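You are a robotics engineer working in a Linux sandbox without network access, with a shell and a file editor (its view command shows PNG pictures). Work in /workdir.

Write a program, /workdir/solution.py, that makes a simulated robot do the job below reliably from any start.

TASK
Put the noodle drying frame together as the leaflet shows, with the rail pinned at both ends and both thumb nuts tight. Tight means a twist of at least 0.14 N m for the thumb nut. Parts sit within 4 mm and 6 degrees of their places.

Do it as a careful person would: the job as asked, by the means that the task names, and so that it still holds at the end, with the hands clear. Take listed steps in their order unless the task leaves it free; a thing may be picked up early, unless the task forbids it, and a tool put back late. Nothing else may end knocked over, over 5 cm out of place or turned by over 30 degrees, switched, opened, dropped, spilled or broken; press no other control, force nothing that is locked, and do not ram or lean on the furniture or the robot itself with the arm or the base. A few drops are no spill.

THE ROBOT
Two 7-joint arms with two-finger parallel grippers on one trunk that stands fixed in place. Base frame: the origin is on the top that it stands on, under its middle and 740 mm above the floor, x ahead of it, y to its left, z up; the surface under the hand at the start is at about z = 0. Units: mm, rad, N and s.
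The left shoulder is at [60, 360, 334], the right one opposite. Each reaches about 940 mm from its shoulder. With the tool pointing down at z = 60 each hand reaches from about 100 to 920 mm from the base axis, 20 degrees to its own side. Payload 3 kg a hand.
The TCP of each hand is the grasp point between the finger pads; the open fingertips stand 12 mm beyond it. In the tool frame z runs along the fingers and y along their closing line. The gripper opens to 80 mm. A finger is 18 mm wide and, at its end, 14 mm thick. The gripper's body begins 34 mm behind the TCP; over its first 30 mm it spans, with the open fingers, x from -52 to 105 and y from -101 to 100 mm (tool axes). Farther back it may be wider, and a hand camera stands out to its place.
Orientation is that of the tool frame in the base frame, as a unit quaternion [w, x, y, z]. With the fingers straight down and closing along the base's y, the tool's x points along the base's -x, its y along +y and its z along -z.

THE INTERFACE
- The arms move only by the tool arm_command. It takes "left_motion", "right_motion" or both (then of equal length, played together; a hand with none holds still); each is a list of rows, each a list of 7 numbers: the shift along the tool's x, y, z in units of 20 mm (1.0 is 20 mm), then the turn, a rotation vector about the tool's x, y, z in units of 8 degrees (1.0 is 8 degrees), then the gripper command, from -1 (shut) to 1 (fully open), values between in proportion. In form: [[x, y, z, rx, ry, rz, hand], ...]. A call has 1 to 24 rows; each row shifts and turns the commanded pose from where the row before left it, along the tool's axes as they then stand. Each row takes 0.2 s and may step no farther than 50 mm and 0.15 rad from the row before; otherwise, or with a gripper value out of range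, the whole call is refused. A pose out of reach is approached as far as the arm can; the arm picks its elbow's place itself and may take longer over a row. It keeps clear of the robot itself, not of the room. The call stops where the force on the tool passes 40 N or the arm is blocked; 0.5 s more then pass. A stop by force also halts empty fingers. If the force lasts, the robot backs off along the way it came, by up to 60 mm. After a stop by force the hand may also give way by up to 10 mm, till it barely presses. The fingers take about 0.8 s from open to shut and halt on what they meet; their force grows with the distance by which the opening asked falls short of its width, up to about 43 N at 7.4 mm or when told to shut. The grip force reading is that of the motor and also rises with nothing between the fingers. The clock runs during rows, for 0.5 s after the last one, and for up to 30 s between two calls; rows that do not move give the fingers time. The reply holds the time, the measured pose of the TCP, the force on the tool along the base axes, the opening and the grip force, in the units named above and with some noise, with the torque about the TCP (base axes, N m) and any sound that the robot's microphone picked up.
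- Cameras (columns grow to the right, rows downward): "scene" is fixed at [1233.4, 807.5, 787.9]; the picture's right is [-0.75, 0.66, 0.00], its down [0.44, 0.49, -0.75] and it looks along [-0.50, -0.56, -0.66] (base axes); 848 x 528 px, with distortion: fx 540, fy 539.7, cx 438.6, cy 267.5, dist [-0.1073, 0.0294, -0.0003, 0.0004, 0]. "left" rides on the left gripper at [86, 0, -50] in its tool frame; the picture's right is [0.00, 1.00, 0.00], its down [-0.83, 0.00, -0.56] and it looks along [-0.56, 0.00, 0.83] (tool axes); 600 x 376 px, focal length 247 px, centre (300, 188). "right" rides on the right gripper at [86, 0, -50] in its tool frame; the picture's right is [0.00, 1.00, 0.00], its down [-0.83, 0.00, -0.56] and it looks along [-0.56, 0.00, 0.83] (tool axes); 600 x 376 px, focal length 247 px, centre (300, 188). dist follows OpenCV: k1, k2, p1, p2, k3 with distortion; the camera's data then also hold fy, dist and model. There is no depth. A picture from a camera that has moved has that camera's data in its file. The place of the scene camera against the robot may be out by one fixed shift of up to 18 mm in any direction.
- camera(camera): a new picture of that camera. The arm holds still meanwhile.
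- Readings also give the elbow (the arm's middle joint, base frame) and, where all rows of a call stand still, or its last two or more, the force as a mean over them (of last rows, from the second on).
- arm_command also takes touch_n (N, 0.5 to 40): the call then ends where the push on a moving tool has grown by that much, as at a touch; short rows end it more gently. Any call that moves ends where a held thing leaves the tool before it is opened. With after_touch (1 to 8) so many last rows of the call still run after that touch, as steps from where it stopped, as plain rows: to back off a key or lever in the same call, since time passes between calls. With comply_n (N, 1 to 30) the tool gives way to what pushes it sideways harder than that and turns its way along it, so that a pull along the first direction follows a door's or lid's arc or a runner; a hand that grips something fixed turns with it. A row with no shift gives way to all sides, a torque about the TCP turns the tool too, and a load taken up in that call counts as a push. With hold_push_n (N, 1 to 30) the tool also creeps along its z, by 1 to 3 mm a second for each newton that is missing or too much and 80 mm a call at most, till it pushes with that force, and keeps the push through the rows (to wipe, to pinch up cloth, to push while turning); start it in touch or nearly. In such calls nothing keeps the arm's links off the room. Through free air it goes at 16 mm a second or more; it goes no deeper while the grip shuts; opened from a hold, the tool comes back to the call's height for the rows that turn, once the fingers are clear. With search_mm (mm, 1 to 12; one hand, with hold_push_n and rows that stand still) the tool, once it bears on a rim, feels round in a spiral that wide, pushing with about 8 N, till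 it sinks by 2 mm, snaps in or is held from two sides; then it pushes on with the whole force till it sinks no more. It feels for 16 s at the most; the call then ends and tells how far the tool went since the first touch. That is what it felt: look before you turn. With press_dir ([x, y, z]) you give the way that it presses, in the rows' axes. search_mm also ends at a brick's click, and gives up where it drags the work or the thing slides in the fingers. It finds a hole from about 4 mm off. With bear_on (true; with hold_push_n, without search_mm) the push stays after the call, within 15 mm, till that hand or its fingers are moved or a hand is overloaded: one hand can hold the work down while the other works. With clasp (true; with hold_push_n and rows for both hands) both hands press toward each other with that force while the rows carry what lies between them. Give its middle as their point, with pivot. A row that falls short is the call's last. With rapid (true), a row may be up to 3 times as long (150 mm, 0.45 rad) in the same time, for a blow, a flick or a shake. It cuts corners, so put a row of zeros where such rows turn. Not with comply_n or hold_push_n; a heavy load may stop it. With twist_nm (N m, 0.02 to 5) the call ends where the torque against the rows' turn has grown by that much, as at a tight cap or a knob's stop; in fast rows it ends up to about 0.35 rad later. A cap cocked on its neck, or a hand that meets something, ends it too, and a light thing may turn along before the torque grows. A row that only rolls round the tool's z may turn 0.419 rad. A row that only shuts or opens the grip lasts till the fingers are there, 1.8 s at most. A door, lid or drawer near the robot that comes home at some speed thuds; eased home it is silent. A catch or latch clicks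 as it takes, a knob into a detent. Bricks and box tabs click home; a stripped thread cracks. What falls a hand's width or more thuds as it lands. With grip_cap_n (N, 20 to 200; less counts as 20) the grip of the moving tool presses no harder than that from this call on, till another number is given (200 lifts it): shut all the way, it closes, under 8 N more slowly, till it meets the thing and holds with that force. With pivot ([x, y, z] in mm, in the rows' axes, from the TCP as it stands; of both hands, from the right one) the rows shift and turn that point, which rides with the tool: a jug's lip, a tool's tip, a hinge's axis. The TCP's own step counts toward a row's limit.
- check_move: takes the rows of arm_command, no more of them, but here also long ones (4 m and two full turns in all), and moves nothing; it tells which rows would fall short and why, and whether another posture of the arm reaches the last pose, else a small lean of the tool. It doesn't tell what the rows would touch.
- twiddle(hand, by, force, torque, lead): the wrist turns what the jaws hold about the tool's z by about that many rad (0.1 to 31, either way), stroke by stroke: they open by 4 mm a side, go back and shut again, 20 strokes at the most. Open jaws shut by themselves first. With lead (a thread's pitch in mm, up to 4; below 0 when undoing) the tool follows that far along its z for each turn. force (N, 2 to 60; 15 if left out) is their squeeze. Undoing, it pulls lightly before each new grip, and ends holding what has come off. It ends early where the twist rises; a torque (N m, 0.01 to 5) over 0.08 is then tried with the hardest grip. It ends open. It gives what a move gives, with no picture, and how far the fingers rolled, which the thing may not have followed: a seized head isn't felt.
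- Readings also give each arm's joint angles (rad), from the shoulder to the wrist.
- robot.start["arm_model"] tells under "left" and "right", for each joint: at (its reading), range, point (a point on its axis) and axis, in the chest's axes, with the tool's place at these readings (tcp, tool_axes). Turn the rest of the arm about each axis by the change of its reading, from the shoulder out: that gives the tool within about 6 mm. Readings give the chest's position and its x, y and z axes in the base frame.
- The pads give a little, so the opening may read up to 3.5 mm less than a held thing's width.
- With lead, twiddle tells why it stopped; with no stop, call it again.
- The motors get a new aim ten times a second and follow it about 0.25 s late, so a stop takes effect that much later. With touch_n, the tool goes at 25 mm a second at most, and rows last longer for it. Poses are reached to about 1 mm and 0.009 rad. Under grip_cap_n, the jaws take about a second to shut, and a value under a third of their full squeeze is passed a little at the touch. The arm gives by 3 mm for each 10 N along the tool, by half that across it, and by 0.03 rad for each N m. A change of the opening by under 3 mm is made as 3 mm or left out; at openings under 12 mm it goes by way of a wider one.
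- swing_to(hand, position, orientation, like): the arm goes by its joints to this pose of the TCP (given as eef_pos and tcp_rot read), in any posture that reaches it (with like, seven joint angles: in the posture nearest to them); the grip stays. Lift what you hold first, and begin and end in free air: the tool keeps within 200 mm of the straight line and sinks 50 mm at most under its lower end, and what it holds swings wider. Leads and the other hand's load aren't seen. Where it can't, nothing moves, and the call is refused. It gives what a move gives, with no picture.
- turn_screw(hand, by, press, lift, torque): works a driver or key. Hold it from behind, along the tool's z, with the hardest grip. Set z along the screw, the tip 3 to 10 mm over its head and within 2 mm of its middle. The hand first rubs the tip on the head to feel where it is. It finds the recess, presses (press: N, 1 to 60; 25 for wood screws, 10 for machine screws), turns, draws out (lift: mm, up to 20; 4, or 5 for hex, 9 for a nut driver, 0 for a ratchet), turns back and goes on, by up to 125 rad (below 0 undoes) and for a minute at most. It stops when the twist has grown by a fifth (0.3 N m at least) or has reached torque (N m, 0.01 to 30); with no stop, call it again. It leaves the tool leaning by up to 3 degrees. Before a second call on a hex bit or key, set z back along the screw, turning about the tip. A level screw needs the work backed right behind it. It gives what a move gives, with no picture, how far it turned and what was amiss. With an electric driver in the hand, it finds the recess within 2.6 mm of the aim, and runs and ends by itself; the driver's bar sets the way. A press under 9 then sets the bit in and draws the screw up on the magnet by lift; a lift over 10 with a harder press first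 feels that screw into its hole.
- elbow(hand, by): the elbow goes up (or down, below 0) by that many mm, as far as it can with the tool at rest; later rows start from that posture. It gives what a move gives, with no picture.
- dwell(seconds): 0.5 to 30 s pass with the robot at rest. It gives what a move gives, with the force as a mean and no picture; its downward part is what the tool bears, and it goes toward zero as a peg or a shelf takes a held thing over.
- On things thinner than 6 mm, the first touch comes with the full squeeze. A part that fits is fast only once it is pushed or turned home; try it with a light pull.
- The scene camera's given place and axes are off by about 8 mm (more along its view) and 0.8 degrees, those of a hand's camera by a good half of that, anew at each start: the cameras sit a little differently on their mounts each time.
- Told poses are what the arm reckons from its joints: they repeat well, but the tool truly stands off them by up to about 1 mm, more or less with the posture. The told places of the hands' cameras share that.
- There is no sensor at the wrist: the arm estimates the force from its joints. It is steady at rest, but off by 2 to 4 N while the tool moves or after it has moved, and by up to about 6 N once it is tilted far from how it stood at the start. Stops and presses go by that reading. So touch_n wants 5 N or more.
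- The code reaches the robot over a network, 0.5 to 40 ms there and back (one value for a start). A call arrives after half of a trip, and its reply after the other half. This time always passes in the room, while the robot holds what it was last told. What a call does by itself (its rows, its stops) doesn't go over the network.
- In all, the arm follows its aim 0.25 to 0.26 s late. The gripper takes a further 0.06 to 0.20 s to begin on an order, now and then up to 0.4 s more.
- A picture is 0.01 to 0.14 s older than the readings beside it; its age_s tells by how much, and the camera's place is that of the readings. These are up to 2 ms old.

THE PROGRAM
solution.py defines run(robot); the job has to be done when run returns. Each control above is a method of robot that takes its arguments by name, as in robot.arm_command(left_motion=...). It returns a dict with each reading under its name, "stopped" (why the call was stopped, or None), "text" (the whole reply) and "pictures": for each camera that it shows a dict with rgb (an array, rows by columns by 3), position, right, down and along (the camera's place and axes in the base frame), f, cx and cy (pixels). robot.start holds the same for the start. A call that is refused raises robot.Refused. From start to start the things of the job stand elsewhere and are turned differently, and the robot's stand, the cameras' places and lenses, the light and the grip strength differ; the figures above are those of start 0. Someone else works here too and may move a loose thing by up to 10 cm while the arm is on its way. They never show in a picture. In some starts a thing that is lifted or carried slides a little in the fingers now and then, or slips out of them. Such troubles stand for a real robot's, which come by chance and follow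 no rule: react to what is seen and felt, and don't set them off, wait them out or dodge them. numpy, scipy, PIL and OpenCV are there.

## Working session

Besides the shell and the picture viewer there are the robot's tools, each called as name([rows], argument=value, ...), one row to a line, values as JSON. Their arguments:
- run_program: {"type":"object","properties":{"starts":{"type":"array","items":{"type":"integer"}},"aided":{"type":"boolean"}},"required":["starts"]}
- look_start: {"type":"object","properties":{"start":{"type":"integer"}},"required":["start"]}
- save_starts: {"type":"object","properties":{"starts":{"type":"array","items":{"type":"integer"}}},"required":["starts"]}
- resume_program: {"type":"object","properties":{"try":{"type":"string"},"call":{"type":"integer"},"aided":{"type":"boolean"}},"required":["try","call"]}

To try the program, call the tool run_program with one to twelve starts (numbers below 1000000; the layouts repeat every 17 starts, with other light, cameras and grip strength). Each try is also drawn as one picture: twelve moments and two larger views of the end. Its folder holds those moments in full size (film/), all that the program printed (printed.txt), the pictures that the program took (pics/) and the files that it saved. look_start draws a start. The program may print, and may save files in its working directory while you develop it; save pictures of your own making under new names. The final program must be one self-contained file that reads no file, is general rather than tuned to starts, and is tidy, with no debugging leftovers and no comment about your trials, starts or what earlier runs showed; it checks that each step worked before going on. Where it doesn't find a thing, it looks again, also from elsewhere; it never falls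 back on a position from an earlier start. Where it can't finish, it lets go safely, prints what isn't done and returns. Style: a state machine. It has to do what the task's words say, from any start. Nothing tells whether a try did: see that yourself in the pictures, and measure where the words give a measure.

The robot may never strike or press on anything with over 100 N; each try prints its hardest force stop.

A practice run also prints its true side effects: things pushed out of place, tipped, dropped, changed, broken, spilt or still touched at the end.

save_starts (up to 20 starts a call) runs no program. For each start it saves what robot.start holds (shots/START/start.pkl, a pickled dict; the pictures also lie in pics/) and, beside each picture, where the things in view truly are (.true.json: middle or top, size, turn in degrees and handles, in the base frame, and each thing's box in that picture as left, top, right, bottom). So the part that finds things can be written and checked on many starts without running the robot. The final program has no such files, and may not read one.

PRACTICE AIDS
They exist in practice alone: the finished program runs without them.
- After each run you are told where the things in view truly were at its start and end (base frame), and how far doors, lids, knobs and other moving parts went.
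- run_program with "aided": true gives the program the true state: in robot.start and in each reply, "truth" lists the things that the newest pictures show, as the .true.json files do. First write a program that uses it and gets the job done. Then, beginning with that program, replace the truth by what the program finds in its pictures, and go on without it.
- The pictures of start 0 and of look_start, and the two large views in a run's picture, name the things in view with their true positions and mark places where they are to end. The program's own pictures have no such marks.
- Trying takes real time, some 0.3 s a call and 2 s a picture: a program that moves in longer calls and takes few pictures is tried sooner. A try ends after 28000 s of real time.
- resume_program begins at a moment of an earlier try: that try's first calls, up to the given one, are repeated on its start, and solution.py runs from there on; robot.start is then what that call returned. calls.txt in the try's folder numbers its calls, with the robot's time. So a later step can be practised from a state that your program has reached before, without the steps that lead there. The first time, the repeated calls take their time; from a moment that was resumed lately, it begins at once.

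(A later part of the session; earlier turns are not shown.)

```bash
cd /workdir && cat src/e_arm.py src/f_hands.py
```

```text
# ----------------------------------------------------------------------------
# The arms: kinematics, bulk and paths
# ----------------------------------------------------------------------------

DOWN = pose(np.diag([-1.0, 1.0, -1.0]))
OPEN = 80.0


def fingers(opening):
    g = opening / 2
    return Boxes.spanning(*[(both(x), (side * (g + y0), side * (g + y1)), z) for side in both(1)
                            for x, y0, y1, z in ((9, 0, 14, (-6, 12)), (10, 6, 20, (-16, -6)),
                                                 (10.5, 11, 26, (-36, -16)))])


def palm(hand):
    """The hand without its fingers, padded by the room that it is to be given."""
    knob = (-48, 48 if hand == "left" else -48, -130)
    return Boxes.joined([
        Boxes.spanning((both(20), both(102), (-120, -34)), rounded=6),
        Boxes.spanning(((-52, -28), both(16), (-82, -45))),
        Boxes([shift(87, 0, -66) @ turn(Y, -34)], [(14, 14, 14)]),
        Boxes.capsule((20, 0, -92), (80, 0, -72), 7),
        Boxes.spanning((both(44), both(44), (-185, -95)), rounded=28),
        Boxes.capsule((0, 0, -134), knob, 26)]).grown(3)


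class Arm:
    LEVERS = np.array([800, 800, 500, 600, 330, 330, 200.0])

    def __init__(self, start, hand):
        model = start["arm_model"][hand]
        chest = pose(np.array(start["chest axes"], float).T, start["chest position"])
        self.hand = hand
        self.rest = np.array(model["at"], float)
        self.low, self.high = np.array(model["range"], float).T
        self.points = carry(chest, model["point"])
        self.axes = unit(np.array(model["axis"], float) @ chest[:3, :3].T)
        self.crosses = np.array([np.cross(np.eye(3), a) for a in self.axes])
        self.tool = chest @ pose(Rotation.from_matrix(np.array(model["tool_axes"]).T).as_matrix(), model["tcp"])
        self.palm = palm(hand)
        self.links = self.link_capsules()
        self.base = Boxes.capsule(self.points[0], self.points[0] * (1, 1, 0), 100)
        self.random = np.random.default_rng(0)

    def link_capsules(self):
        """(joint, capsules) of the links, as they stand at the model's own readings."""
        shoulder, _, upper, elbow, wrist, _, flange = self.points
        up, forward = unit(upper - shoulder), -self.axes[4] * np.sign(self.axes[4] @ (elbow - wrist))
        tool_z = self.tool[:3, 2]
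        out = unit(flange - wrist - tool_z * ((flange - wrist) @ tool_z))
        mirror = -1 if self.hand == "left" else 1
        side = mirror * np.cross(out, tool_z)
        hinge = mirror * np.cross(unit(elbow - upper), -up)
        head = wrist + 88 * out
        layout = [(1, shoulder, upper - 90 * up, 64),
                  (2, upper - 90 * up, elbow + 45 * hinge, 62), (2, elbow - 60 * hinge, elbow + 60 * hinge, 58),
                  (3, elbow - 45 * hinge, wrist - 290 * forward, 60),
                  (4, wrist - 290 * forward, wrist - 200 * forward + 10 * side, 57),
                  (4, wrist - 190 * forward + 40 * side, wrist - 90 * forward + 85 * side, 44),
                  (4, wrist - 90 * forward + 85 * side, wrist + 85 * side, 46),
                  (4, wrist - 5 * side, wrist + 80 * side, 54),
                  (5, wrist, head - 10 * tool_z, 52), (5, head + 10 * tool_z, head - 38 * tool_z, 48)]
        return [(joint, Boxes.capsule(a, b, radius + 8)) for joint, a, b, radius in layout]

    def motions(self, q):
        """How each link has moved from the model's posture: (..., 7, 4, 4)."""
        angle = (np.asarray(q, float) - self.rest)[..., None, None]
        R = np.eye(3) + np.sin(angle) * self.crosses + (1 - np.cos(angle)) * (self.crosses @ self.crosses)
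        G = np.zeros(R.shape[:-2] + (4, 4))
        G[..., :3, :3], G[..., 3, 3] = R, 1
        G[..., :3, 3] = self.points - (R @ self.points[..., None])[..., 0]
        for j in range(1, 7):
            G[..., j, :, :] = G[..., j - 1, :, :] @ G[..., j, :, :]
        return G

    def forward(self, q):
        return self.motions(q)[..., 6, :, :] @ self.tool

    def jacobian(self, q):
        """The tool's poses and Jacobians, with lengths in units of 300 mm."""
        G = self.motions(q)
        T = G[:, 6] @ self.tool
        axes = (G[..., :3, :3] @ self.axes[..., None])[..., 0]
        points = (G[..., :3, :3] @ self.points[..., None])[..., 0] + G[..., :3, 3]
        J = np.concatenate([np.cross(axes, T[:, None, :3, 3] - points) / 300, axes], axis=2)
        return T, J.transpose(0, 2, 1)

    def solve(self, targets, q, rounds):
        """Joint angles for the target poses, found from q, and which of them were reached."""
        q, busy = q.copy(), np.arange(len(q))
        for _ in range(rounds):
            T, J = self.jacobian(q[busy])
            turned = Rotation.from_matrix(targets[busy, :3, :3] @ T[:, :3, :3].transpose(0, 2, 1))
            error = np.hstack([(targets[busy, :3, 3] - T[:, :3, 3]) / 300, turned.as_rotvec()])
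            size = np.linalg.norm(error, axis=1)
            far = size > 1e-3
            busy, J, error, size = busy[far], J[far], error[far], size[far, None, None]
            if not len(busy):
                break
            damped = J @ J.transpose(0, 2, 1) + np.eye(6) * (1e-4 + 0.05 * np.minimum(size, 1))
            step = (J.transpose(0, 2, 1) @ np.linalg.solve(damped, error[..., None]))[..., 0]
            step /= np.maximum(np.abs(step).max(1, keepdims=True) / 0.5, 1)
            q[busy] = np.clip(q[busy] + step, self.low + 0.05, self.high - 0.05)
        reached = np.ones(len(q), bool)
        reached[busy] = False
        return q, reached

    def seeds(self, targets, count):
        way = targets[:, :2, 3] - self.points[0, :2]
        bearing = np.arctan2(way[:, 1], way[:, 0]) * self.axes[0, 2]
        q = np.tile([0, 0.5, 0, 1.8, 0, 0.8, 0], (len(targets), count, 1))
        swivel = self.random.uniform(-1, 1, count)
        q[..., 0], q[..., 2] = bearing[:, None] - 0.8 * swivel, swivel
        q[..., 4] = self.random.permutation(np.linspace(-2.2, 2.2, count))
        q[..., 6] = self.random.permutation(np.linspace(self.low[6] + 0.6, self.high[6] - 0.6, count))
        return q

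    def link_bulk(self, q):
        G = self.motions(q)
        return Boxes.joined([boxes.moved(G[..., joint, :, :]) for joint, boxes in self.links])

    def hand_bulk(self, opening, load=Boxes()):
        return Boxes.joined([self.palm, fingers(opening), load])

    def bulk(self, q, hand_bulk):
        return Boxes.joined([self.link_bulk(q), hand_bulk.moved(self.forward(q))])

    def strain(self, q):
        """How awkward postures are: near a joint's limit, stretched out or near singular."""
        room = np.minimum(q - self.low, self.high - q)
        J = self.jacobian(q)[1]
        agility = np.sqrt(np.maximum(np.linalg.eigvalsh(J @ J.transpose(0, 2, 1))[:, 0], 0))
        cost = (12 * (np.maximum(0.55 - room, 0) ** 2).sum(1) + 4 * np.maximum(1.1 - q[:, 3], 0) ** 2
                + 0.25 * q[:, 2] ** 2 + 0.05 * q[:, 4] ** 2 + 40 * np.maximum(0.25 - agility, 0) ** 2)
        return np.where((room.min(1) < 0.15) | (q[:, 3] < 0.68) | (agility < 0.05), np.inf, cost)

    def postures(self, routes, obstacles, near=None, tries=14):
        """For routes (n, waypoints, 4, 4) of the tool: the cost of the best way to
        follow each (inf if there is none) and its joint angles at the waypoints."""
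        count, steps = routes.shape[:2]
        seeds = self.seeds(routes[:, 0], tries)
        if near is not None:
            seeds[:, 0] = near
        owner = np.repeat(np.arange(count), tries)
        q, cost = np.zeros((len(owner), steps, 7)), np.zeros(len(owner))
        alive, last = np.arange(len(owner)), seeds.reshape(-1, 7)
        for k in range(steps):
            if not len(alive):
                break
            found, reached = self.solve(routes[owner[alive], k], last, 15 if k else 35)
            if k:
                reached &= np.abs(found - last).max(1) < 0.9
            alive, last = alive[reached], found[reached]
            if len(alive):
                cost[alive] = np.maximum(cost[alive], self.strain(last))
                fine = np.isfinite(cost[alive])
                alive, last = alive[fine], last[fine]
                q[alive, k] = last
        total = np.full(len(owner), np.inf)
        if len(alive):
            gap = self.link_bulk(q[alive]).gaps(obstacles, 35).min((1, 2))
            total[alive] = np.where(gap > 0, cost[alive] + (1 - gap / 35) ** 2 * 1.5, np.inf)
            if near is not None:
                total[alive] += 0.04 * ((q[alive, 0] - near) ** 2).sum(1)
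        best = total.reshape(count, tries).argmin(1) + np.arange(count) * tries
        return total[best], q[best]

    def path(self, start, goal, hand_bulk, obstacles, margin=16.0):
        """Joint waypoints from start to goal that keep clear of the obstacles, or None."""
        levers = self.LEVERS + np.linalg.norm(hand_bulk.poses[:, :3, 3], axis=1).max() * (np.arange(7) > 3) * 0.5

        def gaps(q):
            bulk = self.bulk(q, hand_bulk)
            gap = bulk.gaps(obstacles, margin)
            own = len(self.links)
            gap[:, own:] = np.minimum(gap[:, own:], hand_bulk.moved(self.forward(q)).gaps(self.base, margin))
            return gap

        ends = gaps(np.array([start, goal]))

        def free(a, b):
            q = np.linspace(a, b, int(length((b - a) * levers) / 14) + 2)
            need = np.minimum(margin, np.minimum(*[
                gap + 0.08 * np.maximum(np.linalg.norm((q - end) * levers, axis=1, keepdims=True) - 10, 0)
                for gap, end in zip(ends, (start, goal))])) - 0.5
            return all((gaps(q[k::4]) >= need[k::4]).all() for k in range(min(4, len(q))))

        def raised(q, by):
            found, reached = self.solve((shift(0, 0, by) @ self.forward(q))[None], q[None], 25)
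            return found[0] if reached[0] else q + (0, -by / 700, 0, 0, 0, 0, 0)

        def shortened(points):
            result, k = [points[0]], 0
            while k < len(points) - 1:
                k = next(j for j in range(len(points) - 1, k, -1) if j == k + 1 or free(points[k], points[j]))
                result.append(points[k])
            return result

        if free(start, goal):
            return [start, goal]
        heights = self.forward(np.array([start, goal]))[:, 2, 3]
        for level in (heights.max(), *(h for h in (120, 200, 280, 360, 440) if h > heights.max() + 20)):
            a, b = (raised(q, level - h) for q, h in zip((start, goal), heights))
            middle = (a + b) / 2
            middle = raised(middle, max(0, level - self.forward(middle)[2, 3]))
            points = [start, a, middle, b, goal]
            if all(free(*leg) for leg in zip(points, points[1:])):
                return shortened(points)
        trees = [[start]], [[goal]]
        for k in range(400):
            aim = np.clip(start + (goal - start) * self.random.random() + self.random.normal(0, 0.6, 7),
                          self.low + 0.2, self.high - 0.2)
            grown, other = trees[k % 2], trees[1 - k % 2]
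            branch = min(grown, key=lambda b: length((b[-1] - aim) * levers))
            step = aim - branch[-1]
            aim = branch[-1] + step * min(1, self.random.uniform(60, 400) / length(step * levers))
            if free(branch[-1], aim):
                grown.append(branch + [aim])
                meeting = min(other, key=lambda b: length((b[-1] - aim) * levers))
                if free(aim, meeting[-1]):
                    points = grown[-1] + meeting[::-1]
                    return shortened(points[::-1] if k % 2 else points)
        return None
# ----------------------------------------------------------------------------
# The hands: readings and moves
# ----------------------------------------------------------------------------

class Trouble(Exception):
    """A step did not work out."""


class NoRoom(Trouble):
    """An arm has no way to where it is wanted."""


def tool_turn(yaw, tilt):
    """The tool pointing down, tilted about its closing line and turned about the
    vertical. With a tilt above 0 the camera swings down and looks flatter."""
    return turn(Z, yaw) @ turn(Y, -tilt) @ DOWN


def between(waypoints, step, degrees):
    """Poses that lead through the waypoints by steps no larger than these."""
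    poses = [waypoints[0]]
    for a, b in zip(waypoints, waypoints[1:]):
        distance, angle = apart(a, b)
        count = max(1, int(np.ceil(max(distance / step, angle / degrees))))
        poses += [blend(a, b, (k + 1) / count) for k in range(count)]
    return poses


class Hand:
    def __init__(self, robot, name, report):
        self.robot, self.name, self.report = robot, name, report
        self.arm = Arm(robot.start, name)
        self.read(robot.start)
        self.aim = self.pose                # the commanded pose
        self.opening = self.gap             # the commanded opening
        self.told_mount = inverse(self.pose) @ camera_pose(robot.start["pictures"][name])
        self.mount = Node(self.told_mount, name)
        self.side = 1 if name == "left" else -1
        self.load, self.held_width, self.parked = None, 0.0, False

    def read(self, reply):
        def reading(key):
            return np.array(reply[f"{self.name}_{key}"], float)

        self.pose = pose(Rotation.from_quat(np.roll(reading("tcp_rot"), -1)).as_matrix(), reading("eef_pos"))
        self.joints, self.force, self.moment = reading("joint angles"), reading("ft_force"), reading("moment")
        self.gap = float(np.clip(reading("finger_gap"), 0, OPEN))

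    def call(self, control, **arguments):
        reply = getattr(self.robot, control)(**arguments)
        self.report(reply)
        distance, angle = apart(self.aim, self.pose)
        if reply["stopped"] or distance > 6 or angle > 3:
            self.aim = self.pose
        if self.load and self.gap < self.held_width - 6.5:
            raise Trouble(f"the {self.load.kind} has slipped out of the fingers")
        return reply

    def load_bulk(self):
        return self.load.shape.hull.moved(self.load.local) if self.load else Boxes()

    def hand_bulk(self):
        return self.arm.hand_bulk(self.gap, self.load_bulk())

    def bulk(self):
        return self.arm.bulk(self.joints, self.hand_bulk())

    def glide(self, *targets, step=30.0, rest=0, **options):
        """Straight moves of the tool through the targets; tells why they stopped, if they did."""
        poses = between([self.aim, *targets], step, min(step / 5 + 1, 7.5))
        poses += poses[-1:] * rest
        for first in range(0, len(poses) - 1, 24):
            chunk = poses[first:first + 25]
            moves = [inverse(a) @ b for a, b in zip(chunk, chunk[1:])]
            rows = [np.r_[m[:3, 3] / 20, np.degrees(spin_of(m)) / 8, self.opening / 40 - 1].tolist() for m in moves]
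            self.aim = chunk[-1]
            stopped = self.call("arm_command", **{f"{self.name}_motion": rows}, **options)["stopped"]
            if stopped or self.aim is not chunk[-1]:
                return stopped or "the arm fell short"
        return None

    def set_fingers(self, opening):
        self.opening = float(np.clip(opening, 0, OPEN))
        self.glide(self.aim, rest=1)

    def open(self):
        if self.opening < OPEN - 1:
            self.set_fingers(OPEN)

    def swing(self, joints, target=None):
        """One move by the joints, cut into legs where the tool would stray or sink or it is refused."""
        track = self.arm.forward(np.linspace(self.joints, joints, 17))[:, :3, 3]
        stray = np.linalg.norm(track - np.linspace(track[0], track[-1], 17), axis=1).max()
        if stray < 150 and track[:, 2].min() > track[[0, -1], 2].min() - 35:
            before, self.aim = self.aim, self.arm.forward(joints) if target is None else target
            orientation = np.roll(Rotation.from_matrix(self.aim[:3, :3]).as_quat(), 1)
            try:
                stopped = self.call("swing_to", hand=self.name, position=self.aim[:3, 3].tolist(),
                                    orientation=orientation.tolist(), like=np.asarray(joints).tolist())["stopped"]
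            except self.robot.Refused as refusal:
                self.aim = before
                if np.abs(joints - self.joints).max() < 0.3:
                    raise Trouble(f"the {self.name} arm would not swing: {refusal}") from None
            else:
                if stopped or np.abs(joints - self.joints).max() > 0.5:
                    raise Trouble(f"the {self.name} arm did not get there: {stopped or 'it took another posture'}")
                return
        self.swing((self.joints + joints) / 2)
        self.swing(joints, target)
```

```bash
cd /workdir && cat src/g_cell.py
```

```text
# ----------------------------------------------------------------------------
# The workplace: what stands where, looking at it and moving among it
# ----------------------------------------------------------------------------

KIT = {"block": 1, "upright": 2, "rail": 1, "arm": 2, "rod": 6, "pin": 2, "nut": 2}
REACH = ((150, 980), (-800, 900))    # the part of the table that is searched
HOVER = 45.0                         # height over a thing at which the hand stands by
RETREAT = 40.0                       # how far the hand draws back from a thing
TABLE = Boxes.spanning(((-900, 1600), both(1600), (-200, 0)))
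BEHIND = Boxes.spanning(((-900, 120), both(190), (0, 1100)), ((-900, -60), both(1600), (0, 220)))


def slab(height):
    """Stands for all things on the table up to a height, till they are found."""
    return Boxes.spanning(((170, 1600), both(1600), (0, height)))


def far_edge(view):
    """How far ahead the table ends."""
    points = ground(REACH, 8)
    return np.percentile(points[sample(colour_map(view, "table"), view.project(points)) > 0.5, 0], 99)


def slanted(azimuth, slant):
    """A direction that is slanted from straight down toward an azimuth."""
    return carry(tool_turn(azimuth, slant), Z)


class Workplace:
    def __init__(self, robot):
        self.robot = robot
        self.hands = {name: Hand(robot, name, self.read) for name in HANDS}
        self.scene_mount = Node(camera_pose(robot.start["pictures"]["scene"]))
        self.table_colours = {}
        self.parts, self.plank = [], None
        self.last_seen = None               # where a thing was that has gone missing
        self.unseen = slab(270)
        self.bare_table = np.zeros(ground(REACH, 4).shape[:2], bool)

    def read(self, reply):
        for hand in self.hands.values():
            hand.read(reply)

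    def other(self, hand):
        return next(h for h in self.hands.values() if h is not hand)

    def tools(self):
        return {name: Node(hand.pose) for name, hand in self.hands.items()}

    def loose(self, kind=None):
        return [p for p in self.parts if p.parent is None and p.kind in KIT and kind in (None, p.kind)]

    def built(self):
        return [p for p in self.parts if isinstance(p.parent, Part)]

    def site(self):
        """The room that the finished frame takes up."""
        return Boxes.spanning((both(RAIL_END), both(108), (0, 236))).moved(self.plank.local)

    def missing(self, kind):
        return KIT[kind] - sum(p.kind == kind for p in self.parts)

    # -- moving about

    def obstacles(self, ignoring=()):
        """Everything that stands still: the table, the back of the robot and what is not held."""
        standing = [p for p in self.parts if p not in ignoring and not isinstance(p.parent, str)]
        return Boxes.joined([TABLE, BEHIND, self.unseen] + [p.shape.hull.moved(p.world()) for p in standing])

    def obstacles_for(self, hand):
        other = self.other(hand)
        return Boxes.joined([self.obstacles(), other.bulk().grown(8), other.arm.base])

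    def travel(self, hand, joints, target):
        """Takes an arm through free air to a posture."""
        hand.parked = False
        for _ in range(4):
            path = hand.arm.path(hand.joints, joints, hand.hand_bulk(), self.obstacles_for(hand))
            if path is None:
                break
            for waypoint in path[1:-1]:
                hand.swing(waypoint)
                if np.abs(hand.joints - waypoint).max() > 0.1:
                    break
            else:
                return hand.swing(joints, target)
        raise NoRoom(f"no clear way for the {hand.name} arm")

    def go_to_best(self, hand, targets, costs, margin=20):
        """Takes the tool to the cheapest of the poses that leave it this much room, and opens empty fingers."""
        targets, obstacles = np.array(targets), self.obstacles_for(hand)
        room = hand.arm.hand_bulk(OPEN, hand.load_bulk()).moved(targets).gaps(obstacles, margin + 15).min(1)
        costs = np.where(room >= margin, np.array(costs) + (margin + 15 - room) / 30, np.inf)
        order = [k for k in np.argsort(costs) if np.isfinite(costs[k])]
        for first in range(0, len(order), 48):
            batch = order[first:first + 48]
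            strain, joints = hand.arm.postures(targets[batch, None], obstacles, hand.joints, 8)
            best = np.argmin(strain + costs[batch])
            if np.isfinite(strain[best]):
                self.travel(hand, joints[best, 0], targets[batch[best]])
                if not hand.load:
                    hand.open()
                return
        raise NoRoom(f"no room for the {hand.name} hand")

    def back_off(self, hand):
        """Draws a hand back or up, whichever gives it more room, if it needs any."""
        targets = np.array([hand.aim, hand.aim @ shift(0, 0, -RETREAT), shift(0, 0, RETREAT) @ hand.aim])
        room = hand.hand_bulk().moved(targets).gaps(self.obstacles_for(hand), 60).min(1)
        hand.glide(targets[room.argmax()], step=12, touch_n=20, rest=1)

    def park(self, hand):
        if not hand.parked:
            targets = [shift(330, hand.side * 720, 380) @ tool_turn(yaw, 0) for yaw in range(0, 360, 45)]
            self.go_to_best(hand, targets, np.zeros(len(targets)))
            hand.parked = True

    # -- looking

    def picture(self, camera):
        picture = self.robot.camera(camera=camera)["pictures"][camera]
        mount, bulk = self.scene_mount, []
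        for name, hand in self.hands.items():
            if name == camera:
                hand.pose, mount = camera_pose(picture) @ inverse(hand.told_mount), hand.mount
            else:
                bulk += [hand.arm.link_bulk(hand.joints).grown(-6), hand.arm.palm.moved(hand.pose), hand.arm.base]
            bulk.append(fingers(hand.gap).grown(1.5).moved(hand.pose))
        view = View(picture, mount, self.tools(), Boxes.joined(bulk))
        colour = table_colour(view)
        if colour is not None:
            self.table_colours[camera] = colour
        view.table_colour = self.table_colours.get(camera, next(iter(self.table_colours.values()), np.zeros(3)))
        return view

    def aim_camera(self, hand, point, directions, distance, cost=lambda tool: 0.0):
        """Has a hand's camera look at a point along one of the directions."""
        targets = [shift(point) @ aligned(-Z, direction) @ turn(Z, roll) @ DOWN @ shift(0, 0, -distance)
                   @ inverse(hand.mount.local) for direction in directions for roll in range(0, 360, 30)]
        self.go_to_best(hand, targets, [cost(tool) for tool in targets])

    def view_of(self, hand, *aim):
        self.aim_camera(hand, *aim)
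        return self.picture(hand.name)

    def view_from_above(self, hand, point, distance):
        directions = [-Z] + [slanted(azimuth, slant) for slant in (20, 40) for azimuth in range(0, 360, 45)]
        return self.view_of(hand, point, directions, distance,
                            lambda tool: angle_between((tool @ hand.mount.local)[:3, 2], -Z) / 10)

    def close_views(self):
        """Pictures from the hands that are at the work."""
        return [self.picture(name) for name, hand in self.hands.items() if not hand.parked]

    def watch(self, hand, points, tools):
        """Has the other hand look at points from the side, if it can keep clear of these poses of the hand."""
        watcher, middle = self.other(hand), points.mean(0)
        screens = Boxes.joined([hand.bulk()] + [p.shape.solid.moved(p.world()) for p in self.built()])

        def cost(tool):
            eye = (tool @ watcher.mount.local)[:3, 3]
            return 8 * screens.hide(points, eye).mean() + 3 * (1 - abs(unit(eye - middle) @ hand.pose[:3, 1]))

        self.unseen = Boxes.joined([hand.hand_bulk().moved(tool) for tool in tools])
        with contextlib.suppress(NoRoom):
            self.aim_camera(watcher, middle, [slanted(azimuth, slant) for azimuth in range(0, 360, 20)
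                                              for slant in (50, 70)], 210, cost)
        self.unseen = Boxes()

    def overview(self, attempt):
        """Pictures of the whole table from high up, from other places at each attempt."""
        for hand in self.hands.values():
            hand.glide(shift(0, 0, max(0, 380 - hand.pose[2, 3])) @ hand.pose, step=45)
        for hand in self.hands.values():
            self.park(hand)
        views = [self.picture("scene")]
        middle = (far_edge(views[0]) - 295) * X + carry(turn(Z, 140 * attempt), 70 * X) * (attempt > 0)
        for hand in self.hands.values():
            self.park(self.other(hand))
            views += [self.view_from_above(hand, middle + hand.side * y * Y, 430) for y in (170, 500)]
        return views

    def views_round(self, point):
        """Three close pictures of a point from each hand, with the hand turned differently."""
        views, directions = [], [slanted(azimuth, 28) for azimuth in range(0, 360, 45)]
        for hand in reversed(self.hands.values()):
            self.park(self.other(hand))
            turns = [hand.pose]
            for _ in range(3):
                views.append(self.view_of(hand, point, directions, 270,
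                                          lambda tool: sum(max(0, 80 - apart(tool, t)[1]) for t in turns) / 15))
                turns.append(hand.pose)
        return views

    def survey(self, attempt):
        """Looks the table over, corrects the cameras and finds the things."""
        self.parts, self.unseen = [], slab(270)
        self.scene_mount.local = camera_pose(self.robot.start["pictures"]["scene"])
        for hand in self.hands.values():
            hand.mount.local = hand.told_mount
        wide = self.overview(attempt)
        leaflet = find_leaflet(wide)
        planks = [p for view in wide[1:] for p in find("plank", [view], [], REACH, leeway=ROUGH)]
        if not (leaflet and planks):
            raise Trouble("the plank and the leaflet are not both in view")
        plank = Part("plank", levelled(max(planks, key=lambda p: p.score).local))
        self.parts, self.unseen = [leaflet], slab(60)
        views = wide + self.views_round(plank.local[:3, 3])
        agreeing = calibrate(views, plank, [leaflet])
        if any(sum(v.mount is hand.mount for v in agreeing) < 3 for hand in self.hands.values()):
            raise Trouble("the cameras do not agree about the plank")
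        fit(views, [leaflet], {leaflet: FLAT}, [plank], (10, 6, 3, 1.5))
        self.parts, self.plank = [leaflet, plank], plank
        for kind in KIT:
            self.parts += find(kind, wide, self.parts, REACH, KIT[kind], RESTS[kind][:2 if kind == "pin" else 1])
        things = self.parts[1:]
        result = fit(views, things, {**dict.fromkeys(things, FLAT), **camera_leeway(views)}, self.parts)
        print('SURVEY',len(agreeing),shares(result),len(things),file=LOG)
        if result.share(plank) < 0.85:
            raise Trouble("the plank has not stayed where it was")
        for view in wide:
            self.bare_table |= sample(colour_map(view, "table"), view.project(ground(REACH, 4))) > 0.5
        self.unseen = Boxes()

    def still_there(self, views, part):
        """Whether a loose thing lies where it did; close views follow it if it has crept."""
        close, before = [view for view in views if view.mount.parent], part.local
        if colour_fit(close, part, self.parts)[1] < 0.45:
            colour, shown = colour_fit(views, part, self.parts)
            return shown < 0.6 or colour > 0.15
        if merit(views, part, self.parts, (2, 2, 0.3, 0.1, 0.1, 1.5)) > 0.5:
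            part.local = before
            return True
        part.local = before
        search(views, part, self.parts, (7, 7, 0, 0, 0, 3))
        print('LOOSE',part.kind,six(before),six(part.local),file=LOG)
        return merit(views, part, self.parts, FLAT) > CONVINCING

    def check_loose(self, views, near=None):
        """Forgets the loose things that the views show to be gone, and tells which they are."""
        gone = [part for part in self.loose() if (near is None or length((part.local[:3, 3] - near)[:2]) < 330)
                and not self.still_there(views, part)]
        for part in gone:
            print('GONE',part.kind,six(part.local),file=LOG)
            self.forget(part)
        return gone

    def forget(self, part):
        self.last_seen = part.world(self.tools())[:3, 3]
        self.parts.remove(part)

    def seek(self):
        """Looks for the missing things, from over where one was last seen and then from elsewhere."""
        spots = [(750, 170), (600, -170), (600, 500), (600, -500), (350, 500), (350, -500), (750, -100)]
        if self.last_seen is not None:
            x, y, _ = self.last_seen
            spots = [(x, y), (x - 130, y - 130), (x - 130, y + 130)] + spots
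        self.unseen = slab(60)
        for x, y in spots:
            hand, views = self.hands["left" if y > 0 else "right"], []
            for aside in both(60):
                with contextlib.suppress(NoRoom):
                    self.park(self.other(hand))
                    views.append(self.view_from_above(hand, (min(x, 800), y + aside, 0), 330))
            views.append(self.picture("scene"))
            self.check_loose(views)
            for kind in filter(self.missing, KIT):
                self.parts += find(kind, views, self.parts, REACH, self.missing(kind))
            print('SEEK',x,y,[(p.kind,six(p.local).tolist(),round(p.score,2)) for p in self.parts[-2:] if hasattr(p,'score')],list(filter(self.missing, KIT)),file=LOG)
            if not any(self.missing(kind) for kind in KIT if kind != "block"):
                break
        self.unseen, self.last_seen = Boxes(), None
```

```bash
cd /workdir && cat src/h_picking.py
```

```text
# ----------------------------------------------------------------------------
# Choosing a grip and picking a part up
# ----------------------------------------------------------------------------

def handling(**values):
    return SimpleNamespace(**values)


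ANY_WAY_ROUND = [turn(Z, a) for a in range(0, 360, 15)]
END_FOR_END = [pose(), turn(Z, 180)]


def grips(stations, tilts):
    return [(station, tilt) for station in stations for tilt in tilts]


# centre and axis: where and along what the part is gripped; grips: how far from there, and
# with what tilt, the best first; reaching: more grips, good enough to move it nearer;
# seated: grips for a part that is in the frame; bite: how far the fingertips reach below the
# centre; slack: opening over its width; rests: the ways in which it may be put down
HANDLING = {
    "upright": handling(centre=(0, 0, 55), axis=Z, bite=6, slack=(14, 8), symmetry=END_FOR_END, rests=[0],
                        grips=grips([0], (20, 15, 10, 0)), reaching=grips((0, 40), (0, -20, -40)), seated=[]),
    "rail": handling(centre=(0, 0, 0), axis=X, bite=7.5, slack=(14, 8), rests=[0],
                     symmetry=END_FOR_END + [turn(X, 180), turn(Y, 180)],
                     grips=grips([12 - RAIL_END], (25, 20, 15)), reaching=grips((0, 60), (0, -25)),
                     seated=[(-RAIL_END - 5, 25), (RAIL_END + 5, -45), (-25, 0)]),
    "arm": handling(centre=(0, 0, 11), axis=Y, bite=8, slack=(14, 8), symmetry=END_FOR_END, rests=[0],
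                    grips=grips([0], (0, -12, 12, -24, 24)), reaching=grips((47, 77), (0, -25, -40)), seated=[]),
    "pin": handling(centre=(0, 0, 10), axis=Z, bite=6, slack=(14, 8, 4), symmetry=ANY_WAY_ROUND, rests=[0, 1],
                    grips=[(8.5, -60), (9.5, -52), (8.5, -67), (-5, 20), (-5, 10), (-10, 20), (-13, 25)],
                    reaching=[(0, 0), (-6, 0), (0, -30), (0, -45)], seated=[(8.5, -60), (9.5, -52), (8.5, -67)]),
    "nut": handling(centre=(0, 0, 8), axis=Z, bite=4, slack=(14, 8), symmetry=ANY_WAY_ROUND, rests=[0, 1],
                    grips=[(0, 0), (0, -15), (0, 25), (3, -35), (4, -45)], reaching=[(0, -25)], seated=[(0, 0)]),
    "rod": handling(centre=(0, 0, 0), axis=X, bite=4.5, slack=(12, 5), symmetry=END_FOR_END, rests=[1],
                    grips=grips((0, 30, 60), (0, -15, 15, -30)), reaching=grips([100], (0, -30)),
                    seated=grips((0, 40), (0, -15))),
}


def fingertip_depth(tilt):
    """How far the lowest corner of the fingers stands under the TCP."""
    return 12 * np.cos(np.radians(tilt)) + 9 * abs(np.sin(np.radians(tilt)))


def width_of(part, grip):
    """The part's width between the fingers of a tool whose pose is given in the part's axes."""
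    if part.kind in ("pin", "nut", "rod"):
        return {"pin": 18.0, "nut": 24.8, "rod": 12.0}[part.kind]
    return float(np.ptp(carry(inverse(grip), corners(part.shape.hull).reshape(-1, 3))[:, 1]))


def grip_groups(part, choices):
    """Groups of equivalent tool poses on a resting part, each with its cost."""
    h, T = HANDLING[part.kind], part.world()
    centre, axis = carry(T, h.centre), T[:3, :3] @ h.axis
    standing = abs(axis[2]) > 0.7
    yaws = [heading(T[:3, 0]) + np.arange(0, 360, 15)] if standing else [[heading(axis)], [heading(-axis)]]
    for (k, (station, tilt)), group in itertools.product(enumerate(choices), yaws):
        height = max(centre[2] - h.bite, 2.5) + fingertip_depth(tilt)
        yield 0.3 * k, [shift(*centre[:2], height) @ turn(Z, yaw) @ shift(station, 0, 0)
                        @ tool_turn(0, tilt) for yaw in group]


def best_route(hand, routes, opening, obstacles, near=None, tries=14):
    """Of the routes of the tool, the one that the arm follows best: cost, index, first posture."""
    routes = np.array(routes)
    bulk = hand.arm.hand_bulk(opening).moved(routes)
    gaps = bulk.gaps(obstacles, 8)
    costs = np.where(gaps.min((1, 2)) > 0.8, (8 - gaps[..., :len(hand.arm.palm)].min((1, 2))) / 8, np.inf)
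    usable = np.flatnonzero(np.isfinite(costs))
    if not len(usable):
        return np.inf, None, None
    strain, joints = hand.arm.postures(routes[usable], obstacles, near, tries)
    best = np.argmin(strain + costs[usable])
    return strain[best] + costs[usable[best]], usable[best], joints[best, 0]


def tool_routes(part, grip, paths):
    """The tool's routes that take a part so gripped along one of the paths, any way round."""
    routes = [[T @ S @ grip for T in path] for path in paths for S in HANDLING[part.kind].symmetry]
    return [route + [route[-1] @ shift(0, 0, -RETREAT)] for route in routes]


def pick_options(place, part, choices):
    """Yields the ways in which a hand can take a resting part."""
    obstacles = place.obstacles(ignoring=[part])
    own = part.shape.hull.moved(part.world())
    for hand, (cost, tools) in itertools.product(place.hands.values(), list(grip_groups(part, choices))):
        width = width_of(part, inverse(part.world()) @ tools[0])
        if hand.arm.palm.moved(tools[0]).gaps(own).min() < 0.5:
            continue
        routes = [[shift(0, 0, rise) @ tool for rise in (HOVER + 10, 25, 12, 0)] for tool in tools]
        for k, slack in enumerate(HANDLING[part.kind].slack):
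            strain, best, joints = best_route(hand, routes, width + slack, obstacles, hand.joints)
            if np.isfinite(strain):
                yield SimpleNamespace(cost=cost + strain + k, hand=hand, part=part, width=width, opening=width + slack,
                                      grip=inverse(part.world()) @ tools[best], joints=joints, rest=None)
                break


def best_option(place, options, paths):
    """Of the ways to take a part, the best from which the hand can go on along one of the paths."""
    best = None
    for option in sorted(options, key=lambda o: o.cost):
        if best is None or option.cost < best.cost:
            routes = tool_routes(option.part, option.grip, paths)
            cost = option.cost + best_route(option.hand, routes, option.width + 5, place.obstacles([option.part]))[0]
            if np.isfinite(cost) and (best is None or cost < best.cost):
                best = SimpleNamespace(**{**vars(option), "cost": cost})
    return best


def plan_pick(place, part, paths):
    return best_option(place, pick_options(place, part, HANDLING[part.kind].grips), paths)


IN_HAND = (0.5, 0.3, 0.5, 0.25, 0.3, 0.25)      # leeway of a held part, in the tool's axes
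SLID = (3, 0.4, 3, 0.4, 4, 0.4)                 # the same once it has slid


def between_pads(part, local):
    """A held part's pose once the pads have squared and centred it."""
    h = HANDLING[part.kind]
    if part.kind in ("pin", "nut", "rod"):
        axis = local[:3, :3] @ h.axis
        square = aligned(axis, axis * (1, 0, 1))
    else:
        across = local[:3, np.abs(local[1, :3]).argmax()]
        square = aligned(across, Y * np.sign(across[1]))
    local = square @ local
    return shift(0, -carry(local, h.centre)[1], 0) @ local


def search_close(views, part, others, spans):
    """A search in close views, which do not show the ends of a rod."""
    before = part.local
    search(views, part, others, spans)
    if part.kind == "rod":
        part.local = part.local @ shift((inverse(part.local) @ before)[0, 3], 0, 0)


def approach(place, plan):
    """Takes the open hand to over a part, as planned."""
    hand = plan.hand
    place.park(place.other(hand))
    hand.open()
    place.travel(hand, plan.joints, shift(0, 0, HOVER + 10) @ plan.part.world() @ plan.grip)


def descend(plan):
    """Lowers the fingers round the part."""
    hand, tool = plan.hand, plan.part.world() @ plan.grip
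    hand.opening = plan.opening
    hand.glide(shift(0, 0, HOVER) @ tool, rest=3)
    if hand.glide(shift(0, 0, 18) @ tool, tool, step=5, rest=1, touch_n=15):
        raise Trouble(f"the hand met something over the {plan.part.kind}")


def take_hold(plan):
    hand = plan.hand
    descend(plan)
    hand.set_fingers(0)
    if abs(hand.gap - plan.width + 1.5) > 3.5:
        hand.set_fingers(plan.opening)
        raise Trouble(f"the fingers missed the {plan.part.kind}")
    hand.held_width = plan.width


def pick_up(place, plan):
    """Takes a part as planned, after a close look at it, and lifts it."""
    hand, part = plan.hand, plan.part
    approach(place, plan)
    views = [place.picture(hand.name), place.picture("scene")]
    search_close(views[:1], part, place.parts, (4, 4, 0, 0, 0, 0))
    fit(views[:1], [part], {part: (1.5, 1.5, 0.7, 0.1, 0.1, 2)}, place.parts)
    if place.check_loose(views, part.local[:3, 3]):
        raise Trouble("something has been moved")
    take_hold(plan)
    part.attach(hand.name, between_pads(part, inverse(hand.pose) @ part.local))
    hand.load = part
    hand.glide(shift(0, 0, 10) @ hand.aim, shift(0, 0, HOVER + 10) @ hand.aim, step=15)


def check_grip(place, hand, views):
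    """Finds how the held part sits in the fingers, also where it has slid; tells whether it could."""
    part = hand.load
    first = fit(views, [part], {part: IN_HAND}, place.parts)
    if first.share(part) < 0.85:
        slid = Part(part.kind, part.anchor, hand.name)
        others = [p for p in place.parts if p is not part]
        search_close(views, slid, others, (14, 0, 14, 0, 20, 0))
        second = fit(views, [slid], {slid: SLID}, others)
        if second.amount(slid) > 1.15 * first.amount(part) + 2:
            print('SLID',six(part.local),six(slid.local),first.share(part),second.share(slid),file=LOG)
            part.attach(hand.name, slid.local)
            return not second.under(0.5, slid)
    print('  grip',part.kind,round(first.share(part),2),round(first.amount(part)),file=LOG)
    return not first.under(0.5, part)


def let_go(hand, slack):
    """Opens the fingers a little and draws the hand back."""
    hand.load = None
    hand.set_fingers(hand.held_width + slack)
    hand.glide(hand.aim @ shift(0, 0, -15), hand.aim @ shift(0, 0, -RETREAT), step=12)


def bring(place, hand, paths):
    """Carries the held part to the start of the best path; tells which one that is and
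    relabels the part so that it follows the path as it stands."""
    part = hand.load
    symmetry = HANDLING[part.kind].symmetry
    routes = tool_routes(part, inverse(part.local), paths)
    cost, best, joints = best_route(hand, routes, hand.gap + 5, place.obstacles_for(hand), hand.joints, 40)
    if not np.isfinite(cost):
        raise NoRoom(f"the {part.kind} cannot be brought to its place as it is held")
    part.attach(hand.name, part.local @ inverse(symmetry[best % len(symmetry)]))
    place.travel(hand, joints, routes[best][0])
    return best // len(symmetry)


def set_down_path(rest):
    return [shift(0, 0, rise) @ rest for rise in (HOVER, 20, 1.5)]


def spare_rests(place, part, way):
    """Poses in which a part would rest that way on bare table with room round it, the handiest first."""
    rest = RESTS[part.kind][way]
    inner = cv2.erode(cv2.dilate(place.bare_table.astype(np.uint8), np.ones((11, 11))), np.ones((35, 35)))
    spots = ground(REACH, 4)[::9, ::9][inner[::9, ::9] > 0]
    yaws = range(0, 360 if part.kind in ("upright", "pin", "nut") else 180, 45)
    if part.kind in ("pin", "nut") and way == 0:
        yaws = [0]
    rests = np.array([shift(spot) @ turn(Z, yaw) @ rest for spot in spots for yaw in yaws])
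    others = [p.shape.hull.moved(p.local) for p in place.parts if p is not part and p.parent is None]
    room = part.shape.hull.moved(rests).gaps(Boxes.joined(others + [place.site()]), 100).min(1)
    stretch = np.min([np.linalg.norm(rests[:, :2, 3] - h.arm.points[0, :2], axis=1) for h in place.hands.values()], 0)
    distance = np.linalg.norm(rests[:, :2, 3] - part.world(place.tools())[:2, 3], axis=1)
    chosen = []
    for k in np.argsort(distance / 4 + 2 * np.maximum(np.abs(stretch - 570) - 110, 0) - 2 * room):
        outline = carry(rests[k], corners(part.shape.hull).reshape(-1, 3))[:, :2]
        if (room[k] > 35 and sample(inner, (outline - np.array(REACH)[:, 0]) / 4).all()
                and not any(far < 90 and angle < 20 for far, angle in (apart(rests[k], T) for T in chosen))):
            chosen.append(rests[k])
            if len(chosen) == 60:
                break
    return chosen


def plan_relay(place, part, paths, future=None, limit=np.inf):
    """A way to move a part to a spot from which it can be taken along one of the paths
    for less than the limit, once things stand as they do in the future workplace."""
    h, future = HANDLING[part.kind], copy.copy(future or place)
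    options = list(pick_options(place, part, h.grips + h.reaching))
    others = [p for p in future.parts if p is not part]
    plans = []
    for rest in (rest for way in h.rests if options and not plans for rest in spare_rests(place, part, way)):
        future.parts = others + [Part(part.kind, rest)]
        plan = best_option(place, options, [set_down_path(rest)])
        onward = plan and plan_pick(future, future.parts[-1], paths)
        if onward and onward.cost < limit:
            plan.rest, plan.cost = rest, plan.cost + onward.cost
            plans.append(plan)
            if len(plans) == 4:
                break
    return min(plans, key=lambda plan: plan.cost, default=None)


def set_down(place, hand, rests):
    """Puts the held part down on the table in one of the poses."""
    part = hand.load
    rest = rests[bring(place, hand, [set_down_path(T) for T in rests])]
    seen = check_grip(place, hand, [place.picture(hand.name)])
    tool = rest @ inverse(part.local)
    stopped = hand.glide(shift(0, 0, -1) @ tool, step=4, touch_n=7, rest=1)
    if seen and stopped and hand.pose[2, 3] > tool[2, 3] + 4:
        hand.glide(shift(0, 0, HOVER) @ tool, step=12)
        place.bare_table &= np.linalg.norm(ground(REACH, 4) - rest[:3, 3], axis=2) > 60
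        raise Trouble(f"something is in the way where the {part.kind} was to be put down")
    part.attach(None, rest)
    let_go(hand, 12)
    if not seen:
        place.forget(part)


def put_aside(place, hand):
    """Puts the held part down wherever there is room for it."""
    place.park(place.other(hand))
    for way in HANDLING[hand.load.kind].rests:
        rests = spare_rests(place, hand.load, way)
        for first in range(0, len(rests), 5):
            with contextlib.suppress(NoRoom):
                return set_down(place, hand, rests[first:first + 5])
    raise Trouble(f"there is no room to put the {hand.load.kind} down")
```

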